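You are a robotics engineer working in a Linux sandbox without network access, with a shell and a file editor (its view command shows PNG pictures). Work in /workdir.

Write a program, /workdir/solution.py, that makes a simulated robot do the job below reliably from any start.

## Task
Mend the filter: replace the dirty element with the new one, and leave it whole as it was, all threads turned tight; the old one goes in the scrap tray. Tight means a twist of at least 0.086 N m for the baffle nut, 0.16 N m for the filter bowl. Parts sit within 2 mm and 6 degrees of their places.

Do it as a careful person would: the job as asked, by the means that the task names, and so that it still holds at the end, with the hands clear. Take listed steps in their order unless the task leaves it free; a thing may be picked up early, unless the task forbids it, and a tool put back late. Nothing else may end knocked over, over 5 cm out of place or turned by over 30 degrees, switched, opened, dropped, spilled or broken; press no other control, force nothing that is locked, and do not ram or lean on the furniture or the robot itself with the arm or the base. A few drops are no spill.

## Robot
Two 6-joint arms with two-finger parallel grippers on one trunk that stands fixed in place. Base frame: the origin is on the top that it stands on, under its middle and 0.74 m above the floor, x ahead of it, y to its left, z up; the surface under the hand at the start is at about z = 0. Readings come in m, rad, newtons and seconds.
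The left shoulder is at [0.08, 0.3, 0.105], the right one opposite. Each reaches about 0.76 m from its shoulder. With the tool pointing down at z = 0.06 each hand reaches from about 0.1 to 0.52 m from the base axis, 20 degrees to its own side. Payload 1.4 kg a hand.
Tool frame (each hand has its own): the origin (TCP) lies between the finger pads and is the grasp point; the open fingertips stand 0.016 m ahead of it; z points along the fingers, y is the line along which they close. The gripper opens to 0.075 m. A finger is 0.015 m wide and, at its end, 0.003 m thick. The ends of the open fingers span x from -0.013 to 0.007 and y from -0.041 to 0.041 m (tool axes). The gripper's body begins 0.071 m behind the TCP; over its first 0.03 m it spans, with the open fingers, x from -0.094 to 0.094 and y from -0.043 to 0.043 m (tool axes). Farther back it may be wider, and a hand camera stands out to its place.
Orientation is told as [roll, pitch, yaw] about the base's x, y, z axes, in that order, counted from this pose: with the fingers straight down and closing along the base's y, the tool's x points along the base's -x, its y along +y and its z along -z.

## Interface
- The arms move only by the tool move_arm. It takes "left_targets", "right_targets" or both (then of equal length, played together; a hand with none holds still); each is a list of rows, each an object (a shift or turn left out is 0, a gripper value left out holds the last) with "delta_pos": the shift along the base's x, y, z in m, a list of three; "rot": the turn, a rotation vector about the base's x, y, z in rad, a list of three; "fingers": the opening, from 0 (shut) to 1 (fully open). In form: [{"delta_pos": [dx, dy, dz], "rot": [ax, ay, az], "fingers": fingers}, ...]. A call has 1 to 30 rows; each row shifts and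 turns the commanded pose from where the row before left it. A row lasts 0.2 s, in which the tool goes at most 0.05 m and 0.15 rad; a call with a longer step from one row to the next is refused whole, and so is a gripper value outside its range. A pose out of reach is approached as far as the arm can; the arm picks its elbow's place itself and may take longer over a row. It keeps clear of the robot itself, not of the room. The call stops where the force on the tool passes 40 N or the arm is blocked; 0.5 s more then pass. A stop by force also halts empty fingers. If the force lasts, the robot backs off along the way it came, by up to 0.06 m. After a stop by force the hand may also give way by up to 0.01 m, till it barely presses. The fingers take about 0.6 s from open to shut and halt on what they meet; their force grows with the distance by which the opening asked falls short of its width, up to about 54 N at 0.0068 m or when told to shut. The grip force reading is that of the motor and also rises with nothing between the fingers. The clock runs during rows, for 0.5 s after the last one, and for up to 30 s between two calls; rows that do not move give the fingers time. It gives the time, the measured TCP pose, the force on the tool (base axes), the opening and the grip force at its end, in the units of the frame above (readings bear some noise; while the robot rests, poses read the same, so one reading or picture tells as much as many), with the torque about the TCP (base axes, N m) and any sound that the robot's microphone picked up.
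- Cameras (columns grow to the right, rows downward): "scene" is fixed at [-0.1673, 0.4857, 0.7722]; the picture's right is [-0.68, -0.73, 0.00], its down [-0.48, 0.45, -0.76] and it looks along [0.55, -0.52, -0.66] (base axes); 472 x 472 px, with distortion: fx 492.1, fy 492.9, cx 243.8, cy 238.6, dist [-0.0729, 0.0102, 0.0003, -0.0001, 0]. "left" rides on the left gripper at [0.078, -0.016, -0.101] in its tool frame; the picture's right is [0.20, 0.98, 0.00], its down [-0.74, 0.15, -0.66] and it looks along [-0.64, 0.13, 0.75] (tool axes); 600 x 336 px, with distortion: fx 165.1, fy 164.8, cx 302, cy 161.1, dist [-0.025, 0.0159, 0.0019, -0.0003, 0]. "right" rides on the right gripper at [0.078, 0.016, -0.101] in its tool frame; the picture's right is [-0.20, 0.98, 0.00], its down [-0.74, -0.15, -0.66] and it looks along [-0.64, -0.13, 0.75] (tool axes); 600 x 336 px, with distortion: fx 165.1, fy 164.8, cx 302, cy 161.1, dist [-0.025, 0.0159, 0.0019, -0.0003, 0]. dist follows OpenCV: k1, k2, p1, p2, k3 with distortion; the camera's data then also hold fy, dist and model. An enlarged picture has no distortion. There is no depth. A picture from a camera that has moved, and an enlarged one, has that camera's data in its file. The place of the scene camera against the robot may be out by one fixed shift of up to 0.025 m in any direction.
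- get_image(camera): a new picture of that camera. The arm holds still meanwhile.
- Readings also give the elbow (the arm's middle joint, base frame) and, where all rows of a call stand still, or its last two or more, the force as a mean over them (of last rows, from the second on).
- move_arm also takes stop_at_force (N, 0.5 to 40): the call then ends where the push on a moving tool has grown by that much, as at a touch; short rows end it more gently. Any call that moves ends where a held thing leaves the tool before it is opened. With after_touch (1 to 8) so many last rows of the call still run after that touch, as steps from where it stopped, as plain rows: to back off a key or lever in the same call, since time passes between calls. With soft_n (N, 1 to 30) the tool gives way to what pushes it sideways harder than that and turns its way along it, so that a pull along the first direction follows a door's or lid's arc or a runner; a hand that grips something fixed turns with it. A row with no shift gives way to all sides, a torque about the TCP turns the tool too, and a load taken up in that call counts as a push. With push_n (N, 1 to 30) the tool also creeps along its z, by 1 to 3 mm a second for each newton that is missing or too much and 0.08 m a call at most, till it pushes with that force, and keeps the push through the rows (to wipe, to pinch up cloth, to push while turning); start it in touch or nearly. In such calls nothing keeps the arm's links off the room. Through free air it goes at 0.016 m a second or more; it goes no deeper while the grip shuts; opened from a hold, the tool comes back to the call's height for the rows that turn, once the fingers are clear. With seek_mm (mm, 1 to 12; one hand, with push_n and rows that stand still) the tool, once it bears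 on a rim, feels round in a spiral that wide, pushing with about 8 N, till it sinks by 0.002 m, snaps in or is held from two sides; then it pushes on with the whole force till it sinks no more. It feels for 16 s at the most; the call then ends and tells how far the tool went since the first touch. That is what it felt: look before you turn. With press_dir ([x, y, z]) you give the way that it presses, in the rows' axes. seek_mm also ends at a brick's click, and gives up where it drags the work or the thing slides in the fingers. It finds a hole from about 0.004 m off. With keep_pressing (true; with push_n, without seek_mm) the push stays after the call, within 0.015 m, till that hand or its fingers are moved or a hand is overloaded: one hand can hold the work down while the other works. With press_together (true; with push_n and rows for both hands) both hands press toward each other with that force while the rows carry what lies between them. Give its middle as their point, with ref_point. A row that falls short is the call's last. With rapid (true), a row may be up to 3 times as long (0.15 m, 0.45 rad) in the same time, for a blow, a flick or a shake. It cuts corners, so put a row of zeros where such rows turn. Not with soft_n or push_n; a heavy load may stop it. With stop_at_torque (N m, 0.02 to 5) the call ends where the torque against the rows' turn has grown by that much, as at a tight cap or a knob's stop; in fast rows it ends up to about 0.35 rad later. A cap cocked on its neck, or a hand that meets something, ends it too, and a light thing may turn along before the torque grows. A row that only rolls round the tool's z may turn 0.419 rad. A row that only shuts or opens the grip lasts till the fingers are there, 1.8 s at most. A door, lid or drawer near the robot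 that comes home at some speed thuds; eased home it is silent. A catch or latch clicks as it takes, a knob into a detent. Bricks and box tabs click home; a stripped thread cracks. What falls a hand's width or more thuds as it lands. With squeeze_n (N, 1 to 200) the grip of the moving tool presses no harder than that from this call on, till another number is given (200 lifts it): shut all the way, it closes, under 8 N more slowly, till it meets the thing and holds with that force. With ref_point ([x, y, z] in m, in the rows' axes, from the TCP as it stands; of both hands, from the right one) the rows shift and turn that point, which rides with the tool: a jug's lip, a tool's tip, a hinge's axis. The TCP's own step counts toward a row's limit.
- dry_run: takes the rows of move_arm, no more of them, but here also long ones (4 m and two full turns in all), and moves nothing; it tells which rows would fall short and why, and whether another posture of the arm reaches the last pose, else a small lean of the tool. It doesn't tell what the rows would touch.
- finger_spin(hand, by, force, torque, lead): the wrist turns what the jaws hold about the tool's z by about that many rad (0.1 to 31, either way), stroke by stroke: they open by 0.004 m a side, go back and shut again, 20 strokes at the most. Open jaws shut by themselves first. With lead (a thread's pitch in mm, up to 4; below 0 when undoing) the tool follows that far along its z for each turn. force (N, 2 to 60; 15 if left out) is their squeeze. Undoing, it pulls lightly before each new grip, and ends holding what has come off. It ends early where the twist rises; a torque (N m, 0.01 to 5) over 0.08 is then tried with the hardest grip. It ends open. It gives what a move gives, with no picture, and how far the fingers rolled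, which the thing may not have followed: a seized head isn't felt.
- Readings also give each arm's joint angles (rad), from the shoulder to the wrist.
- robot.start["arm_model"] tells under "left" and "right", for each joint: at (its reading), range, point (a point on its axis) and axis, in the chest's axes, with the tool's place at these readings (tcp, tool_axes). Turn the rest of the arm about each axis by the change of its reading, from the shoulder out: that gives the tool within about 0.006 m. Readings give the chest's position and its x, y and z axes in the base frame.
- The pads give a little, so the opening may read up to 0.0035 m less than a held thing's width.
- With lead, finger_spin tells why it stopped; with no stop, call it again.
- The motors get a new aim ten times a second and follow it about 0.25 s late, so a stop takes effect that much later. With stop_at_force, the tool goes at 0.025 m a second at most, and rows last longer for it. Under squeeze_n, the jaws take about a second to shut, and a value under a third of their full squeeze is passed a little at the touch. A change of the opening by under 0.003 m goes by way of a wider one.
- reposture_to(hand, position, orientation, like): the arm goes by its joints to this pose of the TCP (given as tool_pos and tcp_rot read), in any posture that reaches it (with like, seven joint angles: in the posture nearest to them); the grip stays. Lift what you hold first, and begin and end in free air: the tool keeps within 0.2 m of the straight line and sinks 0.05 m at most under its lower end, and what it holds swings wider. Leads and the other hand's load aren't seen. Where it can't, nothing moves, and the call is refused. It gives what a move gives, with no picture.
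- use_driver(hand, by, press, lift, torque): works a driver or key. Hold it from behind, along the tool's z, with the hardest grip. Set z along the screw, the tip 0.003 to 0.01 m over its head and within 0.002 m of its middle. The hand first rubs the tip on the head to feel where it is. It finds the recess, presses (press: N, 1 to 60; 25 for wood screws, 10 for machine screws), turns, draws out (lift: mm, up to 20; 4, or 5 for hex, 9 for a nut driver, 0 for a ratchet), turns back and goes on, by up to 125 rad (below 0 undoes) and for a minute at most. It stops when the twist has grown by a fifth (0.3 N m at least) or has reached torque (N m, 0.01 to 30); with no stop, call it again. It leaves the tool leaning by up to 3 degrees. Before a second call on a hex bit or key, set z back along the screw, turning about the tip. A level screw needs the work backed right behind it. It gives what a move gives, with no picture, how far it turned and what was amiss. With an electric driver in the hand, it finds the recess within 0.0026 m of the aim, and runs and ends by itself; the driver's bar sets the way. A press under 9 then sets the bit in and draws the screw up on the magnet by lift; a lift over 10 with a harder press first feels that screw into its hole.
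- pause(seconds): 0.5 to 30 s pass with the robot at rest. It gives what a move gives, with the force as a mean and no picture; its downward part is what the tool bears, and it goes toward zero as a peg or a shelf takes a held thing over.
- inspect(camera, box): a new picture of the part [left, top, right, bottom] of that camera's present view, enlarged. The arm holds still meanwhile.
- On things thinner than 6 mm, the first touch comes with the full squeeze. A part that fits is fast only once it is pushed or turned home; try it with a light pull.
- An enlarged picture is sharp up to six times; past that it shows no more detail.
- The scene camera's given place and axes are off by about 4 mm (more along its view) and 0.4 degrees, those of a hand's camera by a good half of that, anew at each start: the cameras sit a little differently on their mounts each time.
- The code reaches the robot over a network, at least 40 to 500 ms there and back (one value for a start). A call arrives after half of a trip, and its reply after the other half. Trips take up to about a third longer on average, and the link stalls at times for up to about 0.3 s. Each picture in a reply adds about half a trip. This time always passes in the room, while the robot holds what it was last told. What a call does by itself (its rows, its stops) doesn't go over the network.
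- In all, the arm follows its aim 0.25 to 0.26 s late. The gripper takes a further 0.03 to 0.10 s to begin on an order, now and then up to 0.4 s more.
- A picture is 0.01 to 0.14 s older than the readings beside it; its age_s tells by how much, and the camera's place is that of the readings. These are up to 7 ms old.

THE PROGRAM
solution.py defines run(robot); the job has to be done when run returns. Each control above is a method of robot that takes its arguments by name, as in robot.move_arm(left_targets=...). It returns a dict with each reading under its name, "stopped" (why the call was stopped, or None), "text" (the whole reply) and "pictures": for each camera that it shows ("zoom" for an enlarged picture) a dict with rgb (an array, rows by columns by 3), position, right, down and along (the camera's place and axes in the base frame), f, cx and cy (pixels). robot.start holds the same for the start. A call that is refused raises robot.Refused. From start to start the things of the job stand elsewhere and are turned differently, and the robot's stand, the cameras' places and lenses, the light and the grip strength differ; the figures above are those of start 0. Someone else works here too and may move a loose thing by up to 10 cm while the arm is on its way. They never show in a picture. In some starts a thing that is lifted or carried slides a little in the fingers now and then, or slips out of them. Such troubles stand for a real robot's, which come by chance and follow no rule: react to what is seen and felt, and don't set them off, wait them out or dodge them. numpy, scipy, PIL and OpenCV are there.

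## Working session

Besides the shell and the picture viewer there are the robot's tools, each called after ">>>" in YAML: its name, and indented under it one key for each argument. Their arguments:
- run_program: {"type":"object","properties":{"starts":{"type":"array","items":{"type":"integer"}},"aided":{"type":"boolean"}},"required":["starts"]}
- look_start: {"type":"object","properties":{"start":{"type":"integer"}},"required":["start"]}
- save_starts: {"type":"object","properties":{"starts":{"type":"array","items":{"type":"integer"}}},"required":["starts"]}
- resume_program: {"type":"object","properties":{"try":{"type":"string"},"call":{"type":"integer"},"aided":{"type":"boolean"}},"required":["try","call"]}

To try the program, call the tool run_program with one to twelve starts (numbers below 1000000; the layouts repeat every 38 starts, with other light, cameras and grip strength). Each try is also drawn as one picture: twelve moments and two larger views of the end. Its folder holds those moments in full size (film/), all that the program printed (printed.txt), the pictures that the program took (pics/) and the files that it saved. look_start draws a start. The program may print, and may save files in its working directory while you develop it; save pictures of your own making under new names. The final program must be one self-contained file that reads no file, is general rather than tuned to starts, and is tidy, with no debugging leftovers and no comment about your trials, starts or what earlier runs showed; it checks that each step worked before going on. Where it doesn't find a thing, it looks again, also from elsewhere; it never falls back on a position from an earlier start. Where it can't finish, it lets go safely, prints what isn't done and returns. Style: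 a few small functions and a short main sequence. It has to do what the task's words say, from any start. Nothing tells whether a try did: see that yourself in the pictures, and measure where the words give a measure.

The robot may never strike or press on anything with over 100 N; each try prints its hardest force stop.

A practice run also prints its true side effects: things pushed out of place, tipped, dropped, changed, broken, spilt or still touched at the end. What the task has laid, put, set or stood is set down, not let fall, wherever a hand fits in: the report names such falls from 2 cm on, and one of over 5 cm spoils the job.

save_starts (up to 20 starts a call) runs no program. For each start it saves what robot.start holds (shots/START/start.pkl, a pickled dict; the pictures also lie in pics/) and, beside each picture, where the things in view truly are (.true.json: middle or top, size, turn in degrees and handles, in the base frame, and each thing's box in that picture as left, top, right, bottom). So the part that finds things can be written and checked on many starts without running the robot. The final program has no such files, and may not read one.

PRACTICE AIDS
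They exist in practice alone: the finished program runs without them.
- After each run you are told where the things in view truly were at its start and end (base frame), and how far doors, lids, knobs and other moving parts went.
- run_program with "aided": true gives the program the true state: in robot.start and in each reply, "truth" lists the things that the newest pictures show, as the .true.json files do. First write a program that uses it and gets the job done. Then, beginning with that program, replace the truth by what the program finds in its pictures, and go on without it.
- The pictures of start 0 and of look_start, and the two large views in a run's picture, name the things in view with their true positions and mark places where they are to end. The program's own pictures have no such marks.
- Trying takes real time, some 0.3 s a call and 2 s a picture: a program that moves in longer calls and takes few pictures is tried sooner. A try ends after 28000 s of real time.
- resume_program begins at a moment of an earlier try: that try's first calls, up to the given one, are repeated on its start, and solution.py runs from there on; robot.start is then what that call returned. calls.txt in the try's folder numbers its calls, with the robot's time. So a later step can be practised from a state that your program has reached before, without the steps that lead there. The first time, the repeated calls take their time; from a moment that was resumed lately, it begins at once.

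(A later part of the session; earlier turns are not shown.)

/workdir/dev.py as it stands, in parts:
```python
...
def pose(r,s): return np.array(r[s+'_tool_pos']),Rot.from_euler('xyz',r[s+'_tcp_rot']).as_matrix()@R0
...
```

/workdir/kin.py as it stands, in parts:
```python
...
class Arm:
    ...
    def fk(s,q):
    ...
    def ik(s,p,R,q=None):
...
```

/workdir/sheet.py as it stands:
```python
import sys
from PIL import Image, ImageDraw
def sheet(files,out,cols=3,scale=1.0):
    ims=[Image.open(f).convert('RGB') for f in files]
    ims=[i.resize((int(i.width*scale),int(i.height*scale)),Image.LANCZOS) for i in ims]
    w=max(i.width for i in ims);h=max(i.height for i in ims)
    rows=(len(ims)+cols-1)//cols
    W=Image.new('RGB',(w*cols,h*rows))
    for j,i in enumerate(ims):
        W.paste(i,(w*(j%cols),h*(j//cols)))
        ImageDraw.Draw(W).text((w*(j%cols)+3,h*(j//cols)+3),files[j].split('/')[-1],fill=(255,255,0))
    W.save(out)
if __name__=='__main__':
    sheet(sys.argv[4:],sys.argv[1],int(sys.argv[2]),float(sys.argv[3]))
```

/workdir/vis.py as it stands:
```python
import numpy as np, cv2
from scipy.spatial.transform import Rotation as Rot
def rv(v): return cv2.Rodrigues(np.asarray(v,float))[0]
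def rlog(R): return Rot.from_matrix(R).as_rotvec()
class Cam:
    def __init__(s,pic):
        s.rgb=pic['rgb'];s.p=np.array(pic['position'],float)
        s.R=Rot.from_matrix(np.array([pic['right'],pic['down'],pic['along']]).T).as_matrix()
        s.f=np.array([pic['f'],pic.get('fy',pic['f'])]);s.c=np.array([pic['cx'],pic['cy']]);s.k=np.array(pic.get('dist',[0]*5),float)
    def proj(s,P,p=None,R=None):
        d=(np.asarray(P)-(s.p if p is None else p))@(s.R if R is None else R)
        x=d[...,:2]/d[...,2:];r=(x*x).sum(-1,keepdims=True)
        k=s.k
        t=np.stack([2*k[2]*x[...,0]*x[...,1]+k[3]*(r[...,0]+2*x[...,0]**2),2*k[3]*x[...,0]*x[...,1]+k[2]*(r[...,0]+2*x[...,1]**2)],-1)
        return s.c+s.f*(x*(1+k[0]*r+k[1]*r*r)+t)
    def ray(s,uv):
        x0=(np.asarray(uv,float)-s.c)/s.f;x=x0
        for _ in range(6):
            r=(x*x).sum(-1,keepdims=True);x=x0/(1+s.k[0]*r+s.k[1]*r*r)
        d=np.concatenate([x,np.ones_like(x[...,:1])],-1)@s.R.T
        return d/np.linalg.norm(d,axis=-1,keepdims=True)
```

>>> run_program:
  starts: [2,10,15,0]
  aided: true

```text
start 2: the program ran to its end; ended at 96 s after 86 calls; force stops 0; side effects: none; picture: runs/007_start2/film.png
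truly, at the start (base frame, m): new element middle [0.346, 0.052, 0.014], turned 159.0 degrees; baffle nut middle [0.318, -0.075, 0.091], turned -90.0 degrees; filter bowl middle [0.318, -0.075, 0.086], turned -90.0 degrees; bowl guard middle [0.318, -0.075, 0.074], turned -90.0 degrees; scrap tray top [0.17, -0.024, 0.004], turned 38.0 degrees; buzzer middle [0.368, 0.36, 0.014], turned 90.0 degrees; green lens middle [0.278, 0.295, 0.029], turned 90.0 degrees; red lens middle [0.248, 0.38, 0.029], turned 90.0 degrees; signal tower leaflet middle [0.587, 0.485, 0.133], turned -90.0 degrees; air filter leaflet middle [0.548, -0.043, 0.133], turned -83.0 degrees; scrap tray middle [0.17, -0.024, 0.015], turned -142.0 degrees
truly, at the end (base frame, m): new element middle [0.346, 0.052, 0.014], turned 159.0 degrees; baffle nut middle [0.318, -0.075, 0.091], turned -90.0 degrees; filter bowl middle [0.318, -0.075, 0.086], turned -90.0 degrees; bowl guard middle [0.318, -0.075, 0.074], turned -90.0 degrees; dirty element middle [0.318, -0.075, 0.068], turned -90.0 degrees; scrap tray top [0.17, -0.024, 0.004], turned 38.0 degrees; buzzer middle [0.368, 0.36, 0.014], turned 90.0 degrees; green lens middle [0.278, 0.295, 0.029], turned 90.0 degrees; red lens middle [0.248, 0.38, 0.029], turned 90.0 degrees; scrap tray middle [0.17, -0.024, 0.015], turned -142.0 degrees; signal tower leaflet middle [0.587, 0.485, 0.133], turned -90.0 degrees; air filter leaflet middle [0.548, -0.043, 0.133], turned -83.0 degrees

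start 10: the program ran to its end; ended at 89 s after 86 calls; force stops 0; side effects: none; picture: runs/007_start10/film.png
truly, at the start (base frame, m): new element middle [0.152, 0.038, 0.014], turned 11.0 degrees; baffle nut middle [0.318, 0.025, 0.091], turned -90.0 degrees; filter bowl middle [0.318, 0.025, 0.086], turned -90.0 degrees; bowl guard middle [0.318, 0.025, 0.074], turned -90.0 degrees; scrap tray top [0.267, -0.088, 0.004], turned 91.0 degrees; green lens middle [0.278, 0.395, 0.029], turned 90.0 degrees; buzzer middle [0.368, 0.46, 0.014], turned 90.0 degrees; red lens middle [0.248, 0.48, 0.029], turned 90.0 degrees; air filter leaflet middle [0.555, -0.083, 0.133], turned -94.0 degrees; scrap tray middle [0.267, -0.088, 0.015], turned -89.0 degrees; signal tower leaflet middle [0.587, 0.585, 0.133], turned -90.0 degrees
truly, at the end (base frame, m): new element middle [0.152, 0.038, 0.014], turned 11.0 degrees; baffle nut middle [0.318, 0.025, 0.091], turned -90.0 degrees; filter bowl middle [0.318, 0.025, 0.086], turned -90.0 degrees; bowl guard middle [0.318, 0.025, 0.074], turned -90.0 degrees; dirty element middle [0.318, 0.025, 0.068], turned -90.0 degrees; scrap tray top [0.267, -0.088, 0.004], turned 91.0 degrees; scrap tray middle [0.267, -0.088, 0.015], turned -89.0 degrees; air filter leaflet middle [0.555, -0.083, 0.133], turned -94.0 degrees; green lens middle [0.278, 0.395, 0.029], turned 90.0 degrees; buzzer middle [0.368, 0.46, 0.014], turned 90.0 degrees

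start 15: the program ran to its end; ended at 82 s after 86 calls; force stops 0; side effects: none; picture: runs/007_start15/film.png
truly, at the start (base frame, m): new element middle [0.274, -0.237, 0.014], turned 94.0 degrees; baffle nut middle [0.268, -0.325, 0.091], turned -90.0 degrees; filter bowl middle [0.268, -0.325, 0.086], turned -90.0 degrees; bowl guard middle [0.268, -0.325, 0.074], turned -90.0 degrees; dirty element middle [0.268, -0.325, 0.068], turned -90.0 degrees; scrap tray top [0.237, -0.492, 0.004], turned -40.0 degrees; signal tower leaflet middle [0.537, 0.235, 0.133], turned -90.0 degrees; air filter leaflet middle [0.467, -0.213, 0.133], turned -95.0 degrees; buzzer middle [0.318, 0.11, 0.014], turned 90.0 degrees; scrap tray middle [0.237, -0.492, 0.015], turned 140.0 degrees; red lens middle [0.198, 0.13, 0.029], turned 90.0 degrees; green lens middle [0.228, 0.045, 0.029], turned 90.0 degrees
truly, at the end (base frame, m): new element middle [0.274, -0.237, 0.014], turned 94.0 degrees; baffle nut middle [0.268, -0.325, 0.091], turned -90.0 degrees; filter bowl middle [0.268, -0.325, 0.086], turned -90.0 degrees; bowl guard middle [0.268, -0.325, 0.074], turned -90.0 degrees; dirty element middle [0.268, -0.325, 0.068], turned -90.0 degrees; scrap tray top [0.237, -0.492, 0.004], turned -40.0 degrees; signal tower leaflet middle [0.537, 0.235, 0.133], turned -90.0 degrees; buzzer middle [0.318, 0.11, 0.014], turned 90.0 degrees; air filter leaflet middle [0.467, -0.213, 0.133], turned -95.0 degrees; red lens middle [0.198, 0.13, 0.029], turned 90.0 degrees; scrap tray middle [0.237, -0.492, 0.015], turned 140.0 degrees; green lens middle [0.228, 0.045, 0.029], turned 90.0 degrees

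start 0: the program ran to its end; ended at 89 s after 86 calls; force stops 0; side effects: none; picture: runs/007_start0/film.png
truly, at the start (base frame, m): new element middle [0.228, 0.089, 0.014], turned 23.0 degrees; baffle nut middle [0.368, 0.075, 0.091], turned -90.0 degrees; filter bowl middle [0.368, 0.075, 0.086], turned -90.0 degrees; bowl guard middle [0.368, 0.075, 0.074], turned -90.0 degrees; dirty element middle [0.368, 0.075, 0.068], turned -90.0 degrees; scrap tray top [0.338, -0.125, 0.004], turned 97.0 degrees; green lens middle [0.328, 0.445, 0.029], turned 90.0 degrees; air filter leaflet middle [0.555, 0.179, 0.133], turned -83.0 degrees; scrap tray middle [0.338, -0.125, 0.015], turned -83.0 degrees; buzzer middle [0.418, 0.51, 0.014], turned 90.0 degrees; red lens middle [0.298, 0.53, 0.029], turned 90.0 degrees; signal tower leaflet middle [0.637, 0.635, 0.133], turned -90.0 degrees
truly, at the end (base frame, m): new element middle [0.228, 0.089, 0.014], turned 23.0 degrees; baffle nut middle [0.368, 0.075, 0.091], turned -90.0 degrees; filter bowl middle [0.368, 0.075, 0.086], turned -90.0 degrees; bowl guard middle [0.368, 0.075, 0.074], turned -90.0 degrees; dirty element middle [0.368, 0.075, 0.068], turned -90.0 degrees; scrap tray top [0.338, -0.125, 0.004], turned 97.0 degrees; scrap tray middle [0.338, -0.125, 0.015], turned -83.0 degrees; air filter leaflet middle [0.555, 0.179, 0.133], turned -83.0 degrees; green lens middle [0.328, 0.445, 0.029], turned 90.0 degrees
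```

```bash
cd /workdir; python3 sheet.py pics/s.png 3 1 $(ls runs/007_start10/pics/*zoom.png | head -6) $(ls runs/007_start15/pics/*zoom.png | sed -n 7,12p)
```

```text
(no output)
```

View /workdir/pics/s.png

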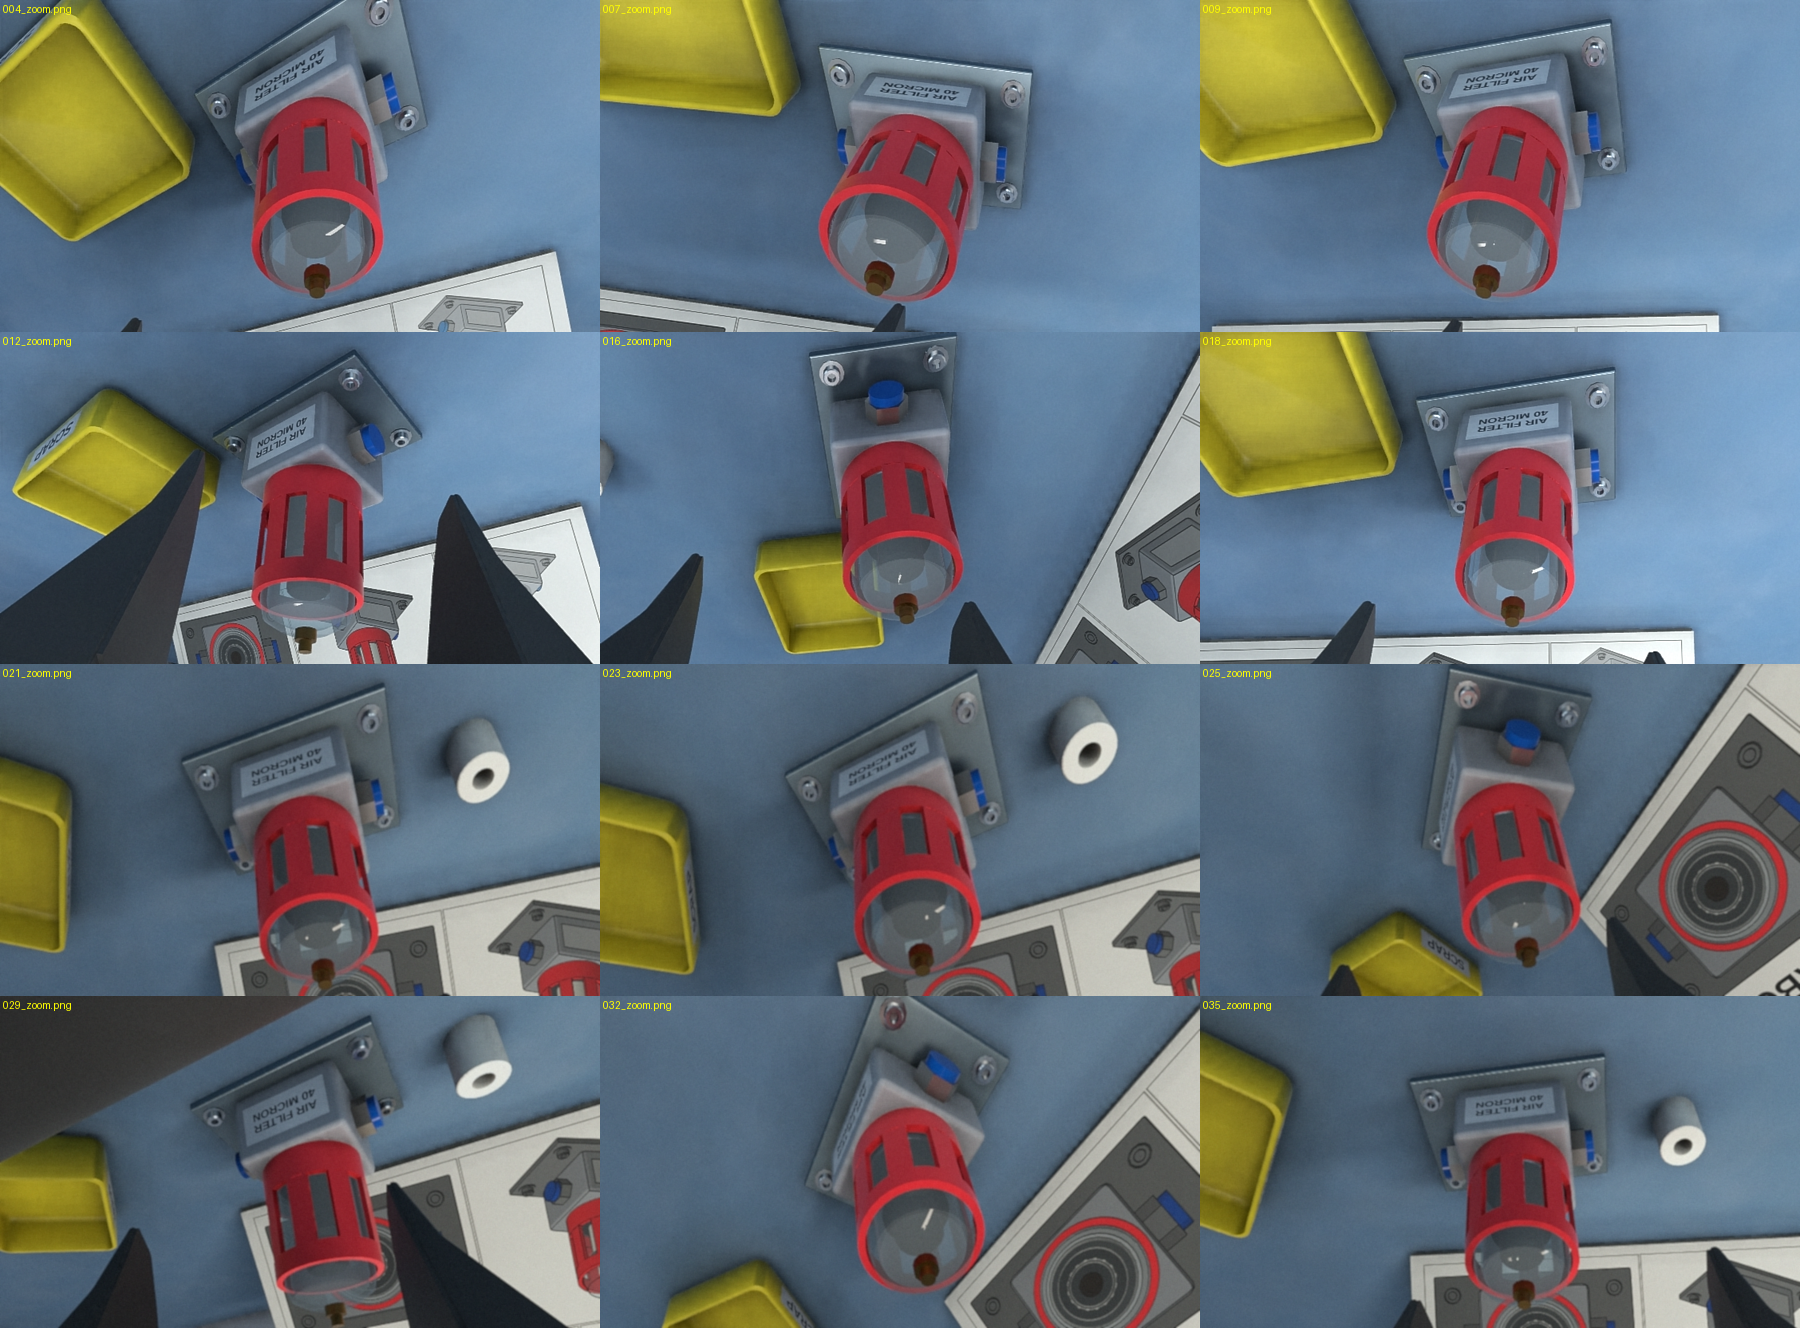

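```bash
cd /workdir; cat > edge.py <<'E'
import numpy as np, cv2
from vis import *
X,Y,Z=np.eye(3)
ANY,BRIGHT,RED,BLUE,BRASS,GREY=range(6)
MIX=np.array([[0,0,0],[.33,.33,.33],[.5,-.3,-.2],[-.6,0,.6],[.4,.2,-.6],[1.2,0,-1.2]])
def line(a,b,out,kind,step=0.003):
    a,b=np.array(a,float),np.array(b,float);n=max(2,int(np.linalg.norm(b-a)/step))
    s=(np.arange(n)+.5)[:,None]/n
    return np.hstack([a+s*(b-a),np.tile(np.r_[(b-a)/np.linalg.norm(b-a),out,kind],(n,1))])
def basis(ax):
    u=np.cross(ax,X if abs(ax[0])<.9 else Y);u/=np.linalg.norm(u);return u,np.cross(ax,u)
def circle(c,ax,r,kind,sign=1,n=None):
    n=n or int(np.clip(2*np.pi*r/0.003,12,48));u,v=basis(ax);a=np.arange(n)[:,None]*2*np.pi/n
    d=np.cos(a)*u+np.sin(a)*v
    return np.hstack([c+r*d,np.cross(ax,d),sign*d,np.full((n,1),kind)])
def flanks(c,ax,r,z0,z1,eye,kind,step=0.003):
    e=eye-c;e=e-ax*(e@ax);D=np.linalg.norm(e);e/=D;k=min(r/D,1);o=[]
    for s in (1,-1):
        d=k*e+s*np.sqrt(1-k*k)*np.cross(ax,e)
        o.append(line(c+r*d+z0*ax,c+r*d+z1*ax,d,kind,step))
    return np.vstack(o)
def near(E,eye): return E[((eye-E[:,:3])*E[:,6:9]).sum(1)>0]
def far(E,eye): return E[((eye-E[:,:3])*E[:,6:9]).sum(1)<0]
def foot(c,ax,r,eye,kind):
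    E=near(circle(c,ax,r,kind),eye);E[:,6:9]=-ax;return E
def hid_cyl(P,eye,c,ax,r,z0,z1):
    p=P-c;d=eye-P;pz=p@ax;dz=d@ax;p=p-pz[:,None]*ax;d=d-dz[:,None]*ax
    A=(d*d).sum(1);B=(p*d).sum(1);D=B*B-A*((p*p).sum(1)-r*r);s=np.sqrt(np.maximum(D,0))
    ta,tb=(z0-pz)/dz,(z1-pz)/dz
    return (D>0)&(np.maximum(np.maximum((-B-s)/A,np.minimum(ta,tb)),0.004)<np.minimum((-B+s)/A,np.maximum(ta,tb)))
def hid_box(P,eye,lo,hi):
    d=eye-P;a=(lo-P)/d;b=(hi-P)/d
    return np.maximum(np.minimum(a,b).max(1),0.004)<np.maximum(a,b).min(1)
DIM=dict(px=35,py=49.5,pz=4,px0=35,py0=49.5,hx=28,hz=44,ly=22,lz0=14,lz1=36,fy=39.5,fy0=35.5,fr=8,fz=24.5,gr=26,gi=23,dr=3,dr0=5,dz0=122,bx=25,by=41,bz=10,br=4.2,bw=5.8,bwz=5.5)
DIM={k:v/1000 for k,v in DIM.items()}
def base_edges(eye,D=DIM):
    E=[]
    for s in (1,-1):
        for ax,ot,a,b,a0 in ((X,Y,D['px'],D['py'],D['px0']),(Y,X,D['py'],D['px'],D['py0'])):
            if s*eye@ax>a+0.02:
                E.append(line(s*a*ax-(b-.002)*ot+D['pz']*Z,s*a*ax+(b-.002)*ot+D['pz']*Z,s*ax,BRIGHT))
            elif s*eye@ax<a:
                E.append(line(s*a0*ax-(b-.002)*ot+D['pz']*Z,s*a0*ax+(b-.002)*ot+D['pz']*Z,s*ax,ANY))
        c=np.array([0,s*D['fy'],D['fz']]);ax=s*Y
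        E.append(flanks(c,ax,D['fr'],D['fy0']-D['fy'],0,eye,BLUE,0.0015))
        R=circle(c,ax,D['fr'],BLUE,n=24)
        if (eye-c)@ax>0:
            E.append(far(R,eye));E.append(foot(c+(D['fy0']-D['fy'])*ax,ax,D['fr'],eye,BLUE))
        else:
            R=near(R,eye);R[:,6:9]=ax;E.append(R)
        for t in (1,-1):
            E.append(circle(np.array([s*D['bx'],t*D['by'],D['bz']]),Z,D['br'],ANY,n=10))
    if eye[0]<-0.05:
        x=-D['hx'];y=D['ly'];a,b=D['lz0'],D['lz1']
        E+=[line([x,-y,a],[x,y,a],-Z,BRIGHT,.002),line([x,-y,b],[x,y,b],Z,BRIGHT,.002),line([x,y,a],[x,y,b],Y,BRIGHT,.002),line([x,-y,a],[x,-y,b],-Y,BRIGHT,.002)]
    return np.vstack(E)
def guard_edges(eye,D=DIM):
    return np.vstack([flanks(np.zeros(3),Z,D['gr'],.044,.104,eye,RED),foot(.044*Z,Z,D['gr'],eye,RED),far(circle(.104*Z,Z,D['gr'],RED),eye),far(circle(.104*Z,Z,D['gi'],RED,-1),eye)])
def drain_edges(eye,D=DIM):
    return np.vstack([far(circle(.128*Z,Z,D['dr'],BRASS),eye),flanks(np.zeros(3),Z,D['dr0'],.117,.122,eye,BRASS,.0015),foot(.117*Z,Z,D['dr0'],eye,BRASS)])
def whole(eye,D=DIM,vis=None):
    B=base_edges(eye,D)
    h=hid_box(B[:,:3],eye,np.array([-.0275,-.0275,0]),np.array([.0275,.0275,.044]))|hid_cyl(B[:,:3],eye,np.zeros(3),Z,.027,.044,.115)
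    for s in (1,-1): h|=hid_cyl(B[:,:3],eye,np.array([0,0,.0245]),s*Y,.0095,.028,.035)|hid_cyl(B[:,:3],eye,np.array([0,0,.0245]),s*Y,.0077,.028,.039)
    return np.vstack([B[~h],guard_edges(eye,D),drain_edges(eye,D)])
def prep(rgb,blur=0.8):
    return np.log(cv2.GaussianBlur(rgb.astype(np.float32),(0,0),blur)+25)
def normals(cam,E,p,R):
    uv=cam.proj(E[:,:3],p,R);t=cam.proj(E[:,:3]+1e-4*E[:,3:6],p,R)-uv;t/=np.linalg.norm(t,axis=1)[:,None]+1e-12
    n=np.stack([t[:,1],-t[:,0]],1);n*=np.where(((cam.proj(E[:,:3]+1e-4*E[:,6:9],p,R)-uv)*n).sum(1)<0,-1,1)[:,None]
    return uv,n,t
def response(d,kind):
    s=np.einsum('n...c,nc->n...',d,MIX[kind].astype(np.float32))
    a=kind==ANY
    s[a]=np.sqrt((d[a]**2).mean(-1))*0.8
    return np.maximum(s,0)
def profiles(img,uv,n,t,kind,L,step=0.5):
    s=np.arange(-L,L+.01,step);d=0
    for w in (-1.5,0,1.5):
        G=(uv[:,None]+n[:,None]*s[:,None]+w*t[:,None]).astype(np.float32)
        d=d+cv2.remap(img,G[...,0],G[...,1],cv2.INTER_LINEAR,borderMode=cv2.BORDER_REPLICATE)/3
    k=int(round(1/step))
    return s[k:-k],response(d[:,:-2*k]-d[:,2*k:],kind)
def measure(img,uv,n,t,kind,sig):
    s,g=profiles(img,uv,n,t,kind,max(3*sig,3)+1.5)
    pk=(g[:,1:-1]>=g[:,:-2])&(g[:,1:-1]>g[:,2:])
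    sc=np.where(pk,g[:,1:-1]/(g[:,1:-1]+0.08)*np.exp(-.5*(s[1:-1]/(sig+.7))**2),0)
    j=sc.argmax(1)+1;i=np.arange(len(j));a,b,c=g[i,j-1],g[i,j],g[i,j+1]
    off=s[j]+np.clip(.5*(a-c)/np.minimum(a-2*b+c,-1e-6),-.5,.5)*.5
    H,W=img.shape[:2];ins=(uv>2).all(1)&(uv<[W-3,H-3]).all(1)
    w=np.where((sc.max(1)>0)&ins,b*b/(b*b+0.05**2),0)
    return off,w,ins
def shift_search(img,uv,n,kind,span,k=3):
    sm=cv2.resize(img,None,fx=1/k,fy=1/k,interpolation=cv2.INTER_AREA)
    gx=cv2.Sobel(sm,cv2.CV_32F,1,0,scale=.25);gy=cv2.Sobel(sm,cv2.CV_32F,0,1,scale=.25)
    m=int(span/k);pad=lambda a:np.pad(a,((2*m,2*m),(2*m,2*m),(0,0)));gx,gy=pad(gx),pad(gy)
    q=np.round((uv+.5)/k-.5).astype(int)+m;ok=(q>=0).all(1)&(q<[gx.shape[1]-2*m,gx.shape[0]-2*m]).all(1)
    S=np.zeros((2*m+1,2*m+1),np.float32)
    for (u,v),nn,kd in zip(q[ok],n[ok],kind[ok]):
        d=-(gx[v:v+2*m+1,u:u+2*m+1]*np.float32(nn[0])+gy[v:v+2*m+1,u:u+2*m+1]*np.float32(nn[1]))
        g=response(d[None],kd[None])[0];S+=g/(g+0.1)
    S=cv2.GaussianBlur(S,(0,0),0.8)
    v,u=np.unravel_index(S.argmax(),S.shape)
    return np.array([u-m,v-m])*k,S.max()/len(uv)
def fit_cam(cam,F,model,span=60,prior=(0.01,0.07),p0=None,R0=None):
    img=prep(cam.rgb);p0=(cam.p if p0 is None else p0)-F;R0=cam.R if R0 is None else R0
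    get=lambda x:(p0+x[:3],rv(x[3:])@R0)
    x=np.zeros(6);Pi=np.diag(1/np.repeat(prior,3)**2)
    def jac(E,x):
        uv=cam.proj(E[:,:3],*get(x));return np.stack([(cam.proj(E[:,:3],*get(x+1e-5*e))-uv)/1e-5 for e in np.eye(6)],-1)
    if span:
        E=model(p0);uv,n,t=normals(cam,E,p0,R0);sh,sc=shift_search(img,uv,n,E[:,9].astype(int),span)
        J=jac(E,x).mean(0);x=np.linalg.solve(J.T@J+Pi,J.T@sh)
    for sig in (5,5,4,3,3,2,2,1.5,1,1,.7,.7,.7):
        p,R=get(x);E=model(p);uv,n,t=normals(cam,E,p,R);off,w,ins=measure(img,uv,n,t,E[:,9].astype(int),sig)
        J=np.einsum('nk,nkj->nj',n,jac(E,x));dx=np.zeros(6)
        for _ in range(4):
            ww=w/(1+((off-J@dx)/sig)**2)**2/(sig*sig)/4
            H=J.T@(J*ww[:,None])+Pi;dx=np.linalg.solve(H,J.T@(ww*off)-Pi@x)
        x=x+dx
    p,R=get(x)
    return dict(p=p+F,R=R,E=E,uv=uv,n=n,off=off,w=w,q=(w*(abs(off)<1)).sum()/ins.sum(),cov=np.linalg.inv(H))
def draw(cam,f,k=2):
    im=cv2.resize(cam.rgb,None,fx=k,fy=k,interpolation=cv2.INTER_CUBIC)
    for u,o,w in zip(f['uv'],f['off'],f['w']):
        cv2.circle(im,tuple(np.round((u+.5)*k-.5).astype(int).tolist()),1,(0,255,0) if w>.4 and abs(o)<1 else (255,0,255),-1)
    return im
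E
cat > t1.py <<'E'
import pickle,time
from edge import *
from PIL import Image
ims=[]
for st in (2,10,15,0):
    start,s,F,log=pickle.load(open(f'runs/007_start{st}/log.pkl','rb'));out=[]
    t0=time.time()
    for i,e in enumerate([e for e in log if e[0]=='pic']):
        cam=Cam(e[1]);f=fit_cam(cam,F,whole);out.append((cam,f,e[2],e[3]))
        if i<8: print(st,i,round(f['q'],2),np.round((f['p']-cam.p)*1000,1),np.round(np.degrees(rlog(f['R']@cam.R.T)),1),np.round(np.sqrt(np.diag(f['cov']))*[1000,1000,1000,57,57,57],2))
        if i in (1,4): ims.append(draw(cam,f)[:664,350:850])
    print(time.time()-t0,np.round([o[1]['q'] for o in out],2))
    pickle.dump((start,s,F,out),open(f'fit{st}.pkl','wb'))
Image.fromarray(np.vstack([np.hstack(ims[:4]),np.hstack(ims[4:])])).save('pics/s.png')
E
python3 t1.py
```

```text
2 0 0.7 [-16.3  11.4  -6.4] [ 4.5 -1.2 -5.3] [0.56 0.52 0.3  0.1  0.11 0.18]
2 1 0.39 [-12.3  -4.2  -6.6] [ 3.5  0.2 -0.6] [1.1  1.04 0.49 0.19 0.18 0.41]
2 2 0.64 [-21.2   9.6  -8.2] [ 4.1 -0.8 -5.4] [0.75 0.71 0.39 0.12 0.14 0.19]
2 3 0.73 [-12.2  11.7  -6.3] [ 4.9 -0.7 -5.1] [0.92 1.02 0.84 0.17 0.25 0.25]
2 4 0.58 [-4.3  9.7 -0.9] [ 4.9 -2.5 -5.6] [0.8  0.79 0.44 0.11 0.17 0.21]
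2 5 0.73 [-18.    6.3  -9.3] [ 4.1 -1.2 -5. ] [0.81 0.81 0.42 0.15 0.13 0.21]
2 6 0.62 [-14.7  10.9  -4.7] [ 5.3 -0.6 -4.9] [0.87 0.82 0.43 0.13 0.16 0.19]
2 7 0.64 [-6.1 10.7 -2.7] [ 4.9 -2.4 -5.2] [0.65 0.62 0.36 0.09 0.14 0.18]
2.7660250663757324 [0.7  0.39 0.64 0.73 0.58 0.73 0.62 0.64 0.63 0.71 0.67 0.67 0.63 0.62
 0.64 0.63 0.62 0.7  0.7  0.68 0.51 0.62 0.68 0.62 0.64 0.72 0.66 0.75
 0.62 0.33 0.67 0.65 0.62 0.73 0.69 0.66]
10 0 0.7 [-4.7 -6.  -6. ] [ 0.1 -3.1 -1.5] [0.55 0.57 0.32 0.09 0.12 0.19]
10 1 0.68 [-8.3 -5.2 -6. ] [ 0.1 -2.9 -2.1] [0.56 0.6  0.32 0.1  0.12 0.2 ]
10 2 0.64 [-5.9 -4.8 -5.6] [ 0.2 -2.9 -1.4] [0.68 0.7  0.39 0.11 0.13 0.22]
10 3 0.64 [-1.2 -4.3 -5. ] [-0.3 -2.8 -1.5] [0.99 0.95 0.77 0.19 0.23 0.26]
10 4 0.71 [ 0.1 -4.7 -0.6] [-1.6 -3.  -1.8] [0.75 1.13 0.43 0.24 0.11 0.2 ]
10 5 0.62 [-6.3 -6.1 -4.9] [-0.  -2.5 -1.6] [0.76 0.73 0.39 0.1  0.15 0.19]
10 6 0.64 [-5.6 -7.  -4.8] [ 0.1 -3.3 -1.3] [0.8  0.77 0.4  0.12 0.16 0.2 ]
10 7 0.7 [ 0.  -7.4 -2.8] [-1.3 -3.2 -1.6] [1.16 0.72 0.42 0.17 0.17 0.41]
2.8675646781921387 [0.7  0.68 0.64 0.64 0.71 0.62 0.64 0.7  0.41 0.64 0.68 0.68 0.67 0.69
 0.71 0.66 0.34 0.66 0.7  0.6  0.6  0.65 0.6  0.64 0.3  0.61 0.63 0.65
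 0.34 0.29 0.33 0.62 0.67 0.67 0.69 0.72]
15 0 0.64 [-3.6  6.2  0.2] [-0.   0.2 -3.1] [0.55 0.52 0.32 0.09 0.12 0.16]
15 1 0.61 [-7.1  4.   1.1] [-0.8 -0.3 -3.3] [0.71 0.68 0.42 0.1  0.15 0.19]
15 2 0.59 [-6.7  5.   0.5] [-0.5 -0.1 -3. ] [0.73 0.74 0.42 0.1  0.15 0.19]
15 3 0.64 [-0.8  5.2 -1.6] [ 0.1 -0.3 -3.1] [0.95 1.3  0.84 0.18 0.27 0.29]
15 4 0.62 [-2.2  5.9 -1.4] [-0.9 -0.8 -3.1] [0.74 0.72 0.39 0.12 0.14 0.21]
15 5 0.64 [-7.1  3.   2.3] [-0.6  0.2 -2.8] [0.58 0.61 0.41 0.12 0.12 0.21]
15 6 0.57 [-4.1  5.2 -0.9] [ 0.5 -0.1 -2.8] [0.73 0.75 0.4  0.11 0.15 0.18]
15 7 0.59 [-3.3  5.7 -0.5] [-0.1  0.  -3. ] [0.59 0.56 0.33 0.1  0.13 0.17]
2.9288876056671143 [0.64 0.61 0.59 0.64 0.62 0.64 0.57 0.59 0.63 0.55 0.6  0.58 0.55 0.59
 0.64 0.62 0.62 0.62 0.55 0.69 0.63 0.56 0.61 0.63 0.61 0.56 0.72 0.49
 0.63 0.62 0.7  0.64 0.68 0.5  0.73 0.63]
0 0 0.67 [-1.6  4.7  0.5] [1.8 0.5 0.8] [0.58 0.59 0.33 0.09 0.13 0.2 ]
0 1 0.68 [-1.8  2.7  0.3] [1.1 0.7 0.5] [0.58 0.56 0.34 0.08 0.12 0.2 ]
0 2 0.68 [-0.8  4.4 -0.2] [1.3 0.8 0.8] [0.68 0.72 0.38 0.1  0.13 0.22]
0 3 0.67 [ 2.   4.4 -0.2] [1.9 0.8 0.9] [0.93 1.05 0.72 0.18 0.22 0.27]
0 4 0.71 [2.7 4.9 1.5] [1.5 1.  0.3] [1.29 1.15 0.51 0.23 0.16 0.32]
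0 5 0.67 [-1.2  4.7  1.1] [1.7 0.7 0.5] [0.73 0.69 0.39 0.09 0.14 0.19]
0 6 0.67 [-2.2  4.7 -1.1] [1.6 0.7 0.7] [0.82 0.81 0.46 0.12 0.16 0.2 ]
0 7 0.67 [1.2 5.8 1.4] [2.2 0.2 0.9] [0.73 0.67 0.32 0.15 0.13 0.2 ]
2.8654158115386963 [0.67 0.68 0.68 0.67 0.71 0.67 0.67 0.67 0.66 0.69 0.67 0.69 0.66 0.63
 0.71 0.72 0.66 0.61 0.66 0.64 0.69 0.68 0.69 0.76 0.66 0.69 0.7  0.67
 0.66 0.71 0.72 0.66 0.68 0.61 0.73 0.78]
```

View /workdir/pics/s.png

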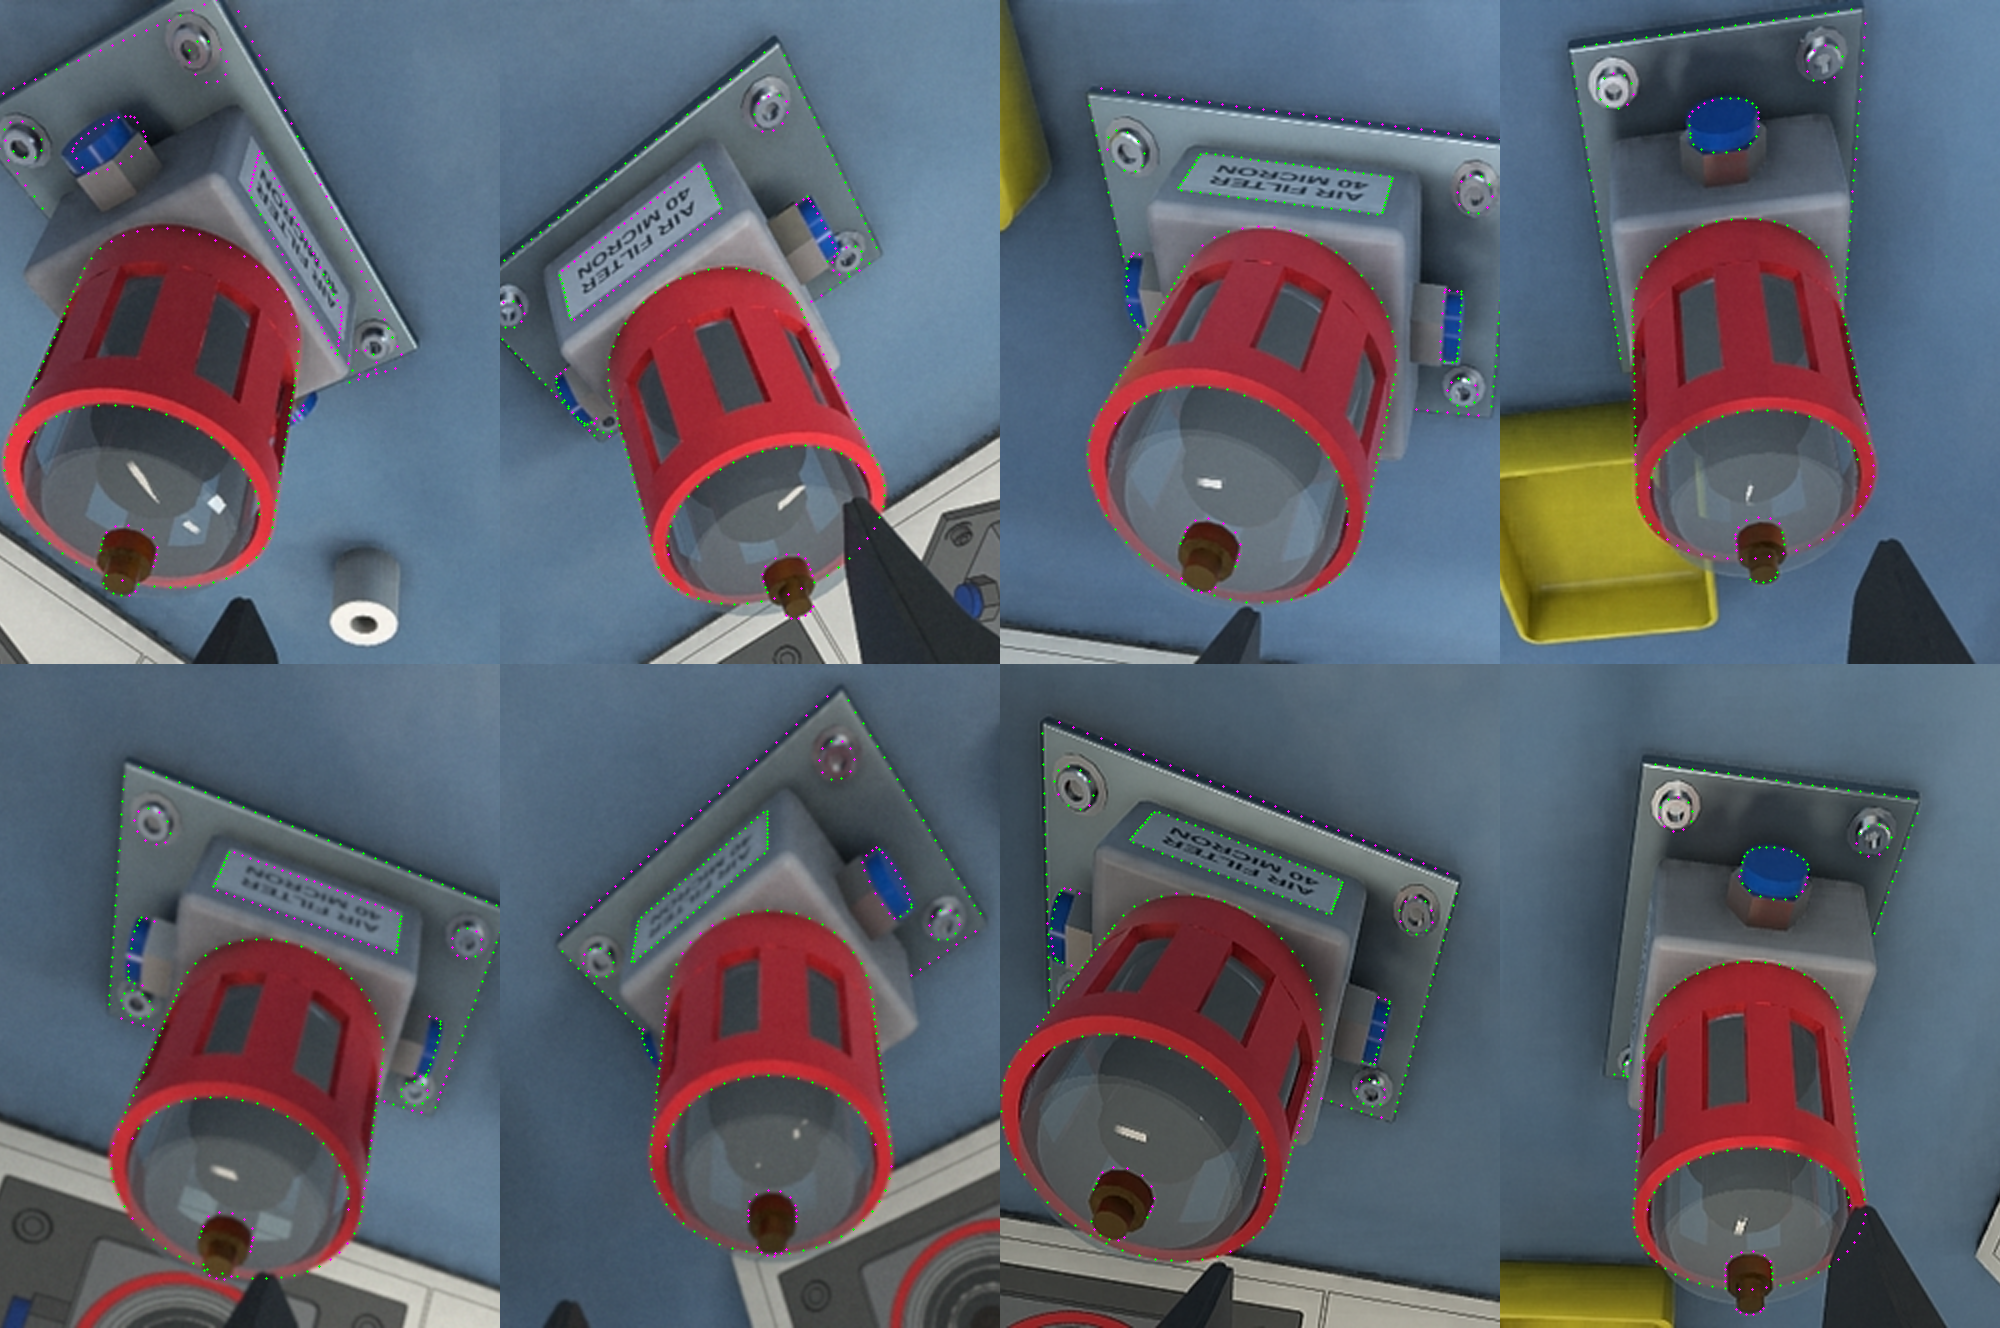

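```bash
cd /workdir; cat > t2.py <<'E'
import pickle
from edge import *
from kin import *
from dev import pose
from scipy.optimize import least_squares
np.set_printoptions(linewidth=200,suppress=True)
for st in (2,10,15,0):
    start,s,F,out=pickle.load(open(f'fit{st}.pkl','rb'))
    arm=Arm(start,s);D=[]
    qp=None
    for cam,f,r,cmd in out:
        q=np.array(r[s+'_joint angles'])[[0,1,3,4,5,6]];p,R=pose(r,s)
        q2=arm.ik(p,R,q);qc=arm.ik(cmd[0],cmd[1],q)
        pf,Rf,J,P=arm.fk(q)
        if f['q']>0.55: D.append(dict(q=q,p=p,R=R,cam=cam,f=f,lag=qc-q,fkerr=np.r_[(pf-p)*1000,np.degrees(rlog(Rf@R.T))],J=J,P=P,cp=R.T@(cam.p-p),cR=R.T@cam.R))
    print(st,'fk err rms',np.round(np.sqrt(np.mean([d['fkerr']**2 for d in D],0)),2),'cp',np.round(np.mean([d['cp'] for d in D],0)*1000,2),np.round(np.std([d['cp'] for d in D],0)*1000,2))
    print(' lag mean abs',np.round(np.mean([abs(d['lag']) for d in D],0),4),'mean',np.round(np.mean([d['lag'] for d in D],0),4))
    def grav(d):
        P=d['P'];A=d['J'][3:].T
        pts=[(1,(P[1]+P[2])/2,1.4),(2,(P[2]+P[3])/2,1.0),(3,(P[3]+P[4])/2,.45),(4,P[5],.4),(5,P[5]+0.06*d['R'][:,2],.7)]
        return np.array([sum(A[j]@np.cross(c-P[j],[0,0,-9.81*m]) for k,c,m in pts if k>=j) for j in range(6)])
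    for d in D: d['g']=grav(d)
    for mode in (0,1,2,3):
        def res(x,raw=False):
            o=[]
            for d in D:
                dq=x[:6]+(x[12:18]*d['g'] if mode&1 else 0)+(x[18:24]*np.tanh(d['lag']/0.003) if mode&2 else 0)
                pa,Ra,_,_=arm.fk(d['q']);pb,Rb,_,_=arm.fk(d['q']+dq)
                p=d['p']+pb-pa;R=Rb@Ra.T@d['R']
                cp=p+R@(d['cp']+x[6:9]);cR=R@rv(x[9:12])@d['cR']
                G=F+[0,0,.06];f=d['f']
                e=cp+cR@f['R'].T@(G-f['p'])-G
                o.append(np.r_[e*1000,np.degrees(rlog(f['R']@cR.T))])
            o=np.array(o)
            if raw: return o
            return np.r_[(o/[.5,.5,.5,.2,.2,.2]).ravel(),x[:6]/.05,x[6:9]/.002,x[9:12]/.005,x[12:18]/.01,x[18:]/.01]
        r=least_squares(res,np.zeros(24),loss='soft_l1',x_scale=.001,max_nfev=8)
        print(' ',mode,'rms',np.round(res(r.x,1).std(0),2),'off',np.round(np.degrees(r.x[:6]),1),'cam',np.round(r.x[6:9]*1000,1),np.round(np.degrees(r.x[9:12]),2),'k',np.round(r.x[12:18]*1000,1),'bl',np.round(np.degrees(r.x[18:]),2))
E
time python3 t2.py
```

```text
2 fk err rms [0.28 0.23 0.24 0.06 0.06 0.05] cp [  78.37   16.59 -100.83] [0.33 0.27 0.15]
 lag mean abs [0.005  0.0086 0.0107 0.0072 0.0071 0.0083] mean [ 0.0038  0.004  -0.0064  0.002   0.0011  0.0064]
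  0 rms [1.43 2.38 1.76 0.56 0.4  0.3 ] off [-0.1 -2.  -0.3 -0.5 -1.5  4. ] cam [ 7.5  9.2 13.4] [ 0.42 -1.35  3.85] k [0. 0. 0. 0. 0. 0.] bl [0. 0. 0. 0. 0. 0.]
  1 rms [1.58 2.65 1.76 0.58 0.37 0.3 ] off [-0.2 -1.5  0.1 -0.2 -1.4  4. ] cam [ 7.8 10.7 14.4] [ 0.67 -1.28  3.79] k [-0.  -1.  -2.8 -2.4  1.7 -0. ] bl [0. 0. 0. 0. 0. 0.]
  2 rms [1.87 3.2  1.6  0.44 0.33 0.56] off [-0.1 -1.1 -0.7 -0.8 -1.2  1.5] cam [8.2 5.1 9.8] [-0.42 -1.    1.44] k [-0. -0.  0. -0.  0. -0.] bl [-0.16 -0.02 -0.03  0.07 -0.01  0.66]
  3 rms [2.11 2.71 2.95 0.41 0.28 0.62] off [-0.2 -0.4  0.  -0.2 -1.5  1.6] cam [ 7.1  3.4 16.6] [-0.7  -0.68  1.57] k [-0.  -6.7 -2.5 -2.8 -0.6 -0. ] bl [-0.21  0.12 -0.12 -0.02  0.06  0.7 ]
10 fk err rms [0.23 0.35 0.27 0.05 0.05 0.06] cp [  77.94  -15.48 -100.82] [0.46 0.27 0.2 ]
 lag mean abs [0.0044 0.0117 0.013  0.0082 0.0073 0.0069] mean [-0.0003 -0.0035  0.0058 -0.0038 -0.0003 -0.0007]
  0 rms [1.24 0.99 0.73 0.19 0.22 0.28] off [ 1.  -0.1 -0.7 -0.9  0.2 -0.7] cam [2.8 0.1 4.2] [-0.58 -0.16  0.64] k [0. 0. 0. 0. 0. 0.] bl [0. 0. 0. 0. 0. 0.]
  1 rms [1.04 0.99 0.79 0.27 0.29 0.28] off [ 1.7  0.1 -0.3 -1.1  0.7 -0.3] cam [ 4.4 -0.6  4.6] [-1.11 -0.29  0.27] k [-0.  -0.3 -2.   3.8  0.9  0. ] bl [0. 0. 0. 0. 0. 0.]
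  2 rms [1.34 1.23 0.75 0.28 0.37 0.25] off [ 1.2 -0.1 -0.8 -1.2  0.6 -0.6] cam [ 6.6 -2.   4.6] [-1.17 -0.2   0.55] k [ 0.  0.  0.  0. -0. -0.] bl [-0.02 -0.04 -0.06 -0.02 -0.06 -0.08]
  3 rms [0.98 1.02 0.8  0.24 0.25 0.23] off [ 2.2 -0.1 -0.4 -1.6  1.1 -0.2] cam [3.9 0.4 2.9] [-0.9  -0.4  -0.02] k [0.  0.2 0.4 5.1 2.7 0. ] bl [-0.1  -0.05 -0.08 -0.04 -0.07 -0.07]
15 fk err rms [0.26 0.21 0.2  0.04 0.06 0.06] cp [  77.63   15.94 -100.67] [0.31 0.34 0.18]
 lag mean abs [0.0721 0.0336 0.1042 0.0475 0.0707 0.196 ] mean [-0.0146  0.0017  0.1042 -0.0154  0.0579  0.1761]
  0 rms [0.7  0.71 0.45 0.17 0.28 0.38] off [ 0.2 -0.6  0.6 -0.   1.1  2.9] cam [ 2.6  0.  -1.2] [ 0.12 -0.28  0.1 ] k [0. 0. 0. 0. 0. 0.] bl [0. 0. 0. 0. 0. 0.]
  1 rms [0.66 0.71 0.44 0.17 0.27 0.38] off [ 0.3 -0.6 -0.4  0.1  1.1  3. ] cam [ 2.6 -0.  -0.4] [ 0.1  -0.25  0.11] k [-0.   0.1  2.6  2.7 -3.1  0. ] bl [0. 0. 0. 0. 0. 0.]
  2 rms [0.75 0.68 0.45 0.17 0.28 0.39] off [ 0.1 -0.5  0.2  0.1  1.   1.7] cam [ 2.9  3.  -0.5] [ 0.22 -0.31  1.36] k [ 0.  0.  0. -0. -0.  0.] bl [-0.06 -0.01  0.13 -0.01 -0.01 -0.08]
  3 rms [0.68 0.55 0.47 0.16 0.28 0.39] off [ 0.  -0.4 -0.1  0.   0.9  1.7] cam [ 2.6  3.2 -0.1] [ 0.24 -0.3   1.36] k [-0.  -0.1  1.1  5.8 -2.4  0. ] bl [-0.11  0.   -0.04 -0.03  0.01 -0.13]
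0 fk err rms [0.23 0.22 0.3  0.05 0.06 0.06] cp [  77.93  -16.69 -100.73] [0.45 0.24 0.25]
 lag mean abs [0.0064 0.01   0.0107 0.007  0.0049 0.0075] mean [ 0.0045 -0.006   0.0065 -0.0002  0.0008  0.0037]
  0 rms [1.11 1.24 1.07 0.17 0.28 0.25] off [-0.2  0.4 -0.1  1.1  0.9  0.2] cam [ 1.3  2.5 -0.8] [ 0.03  0.06 -0.07] k [0. 0. 0. 0. 0. 0.] bl [0. 0. 0. 0. 0. 0.]
  1 rms [1.35 1.29 0.45 0.18 0.34 0.25] off [-0.3  0.3  0.   0.4  1.   0.1] cam [-0.5  1.8 -2.1] [-0.05  0.35 -0.09] k [ 0.  -0.9  2.3  0.7  0.4  0. ] bl [0. 0. 0. 0. 0. 0.]
  2 rms [1.19 0.88 0.87 0.17 0.32 0.21] off [-0.1  0.3  0.4  0.6  1.1  0.1] cam [ 0.7  1.6 -2.6] [-0.    0.24 -0.12] k [-0.  0. -0. -0. -0. -0.] bl [-0.22 -0.08 -0.03 -0.01 -0.09 -0.16]
  3 rms [1.36 1.09 0.66 0.18 0.35 0.22] off [-0.4  0.   0.   0.1  0.5  0. ] cam [ 0.8  2.1 -3.5] [-0.19  0.16 -0.05] k [ 0.  -0.1  3.2  0.7  0.2  0. ] bl [-0.18 -0.06 -0.06  0.07 -0.05 -0.06]
real	0m31.533s
user	0m31.372s
sys	0m0.141s
```

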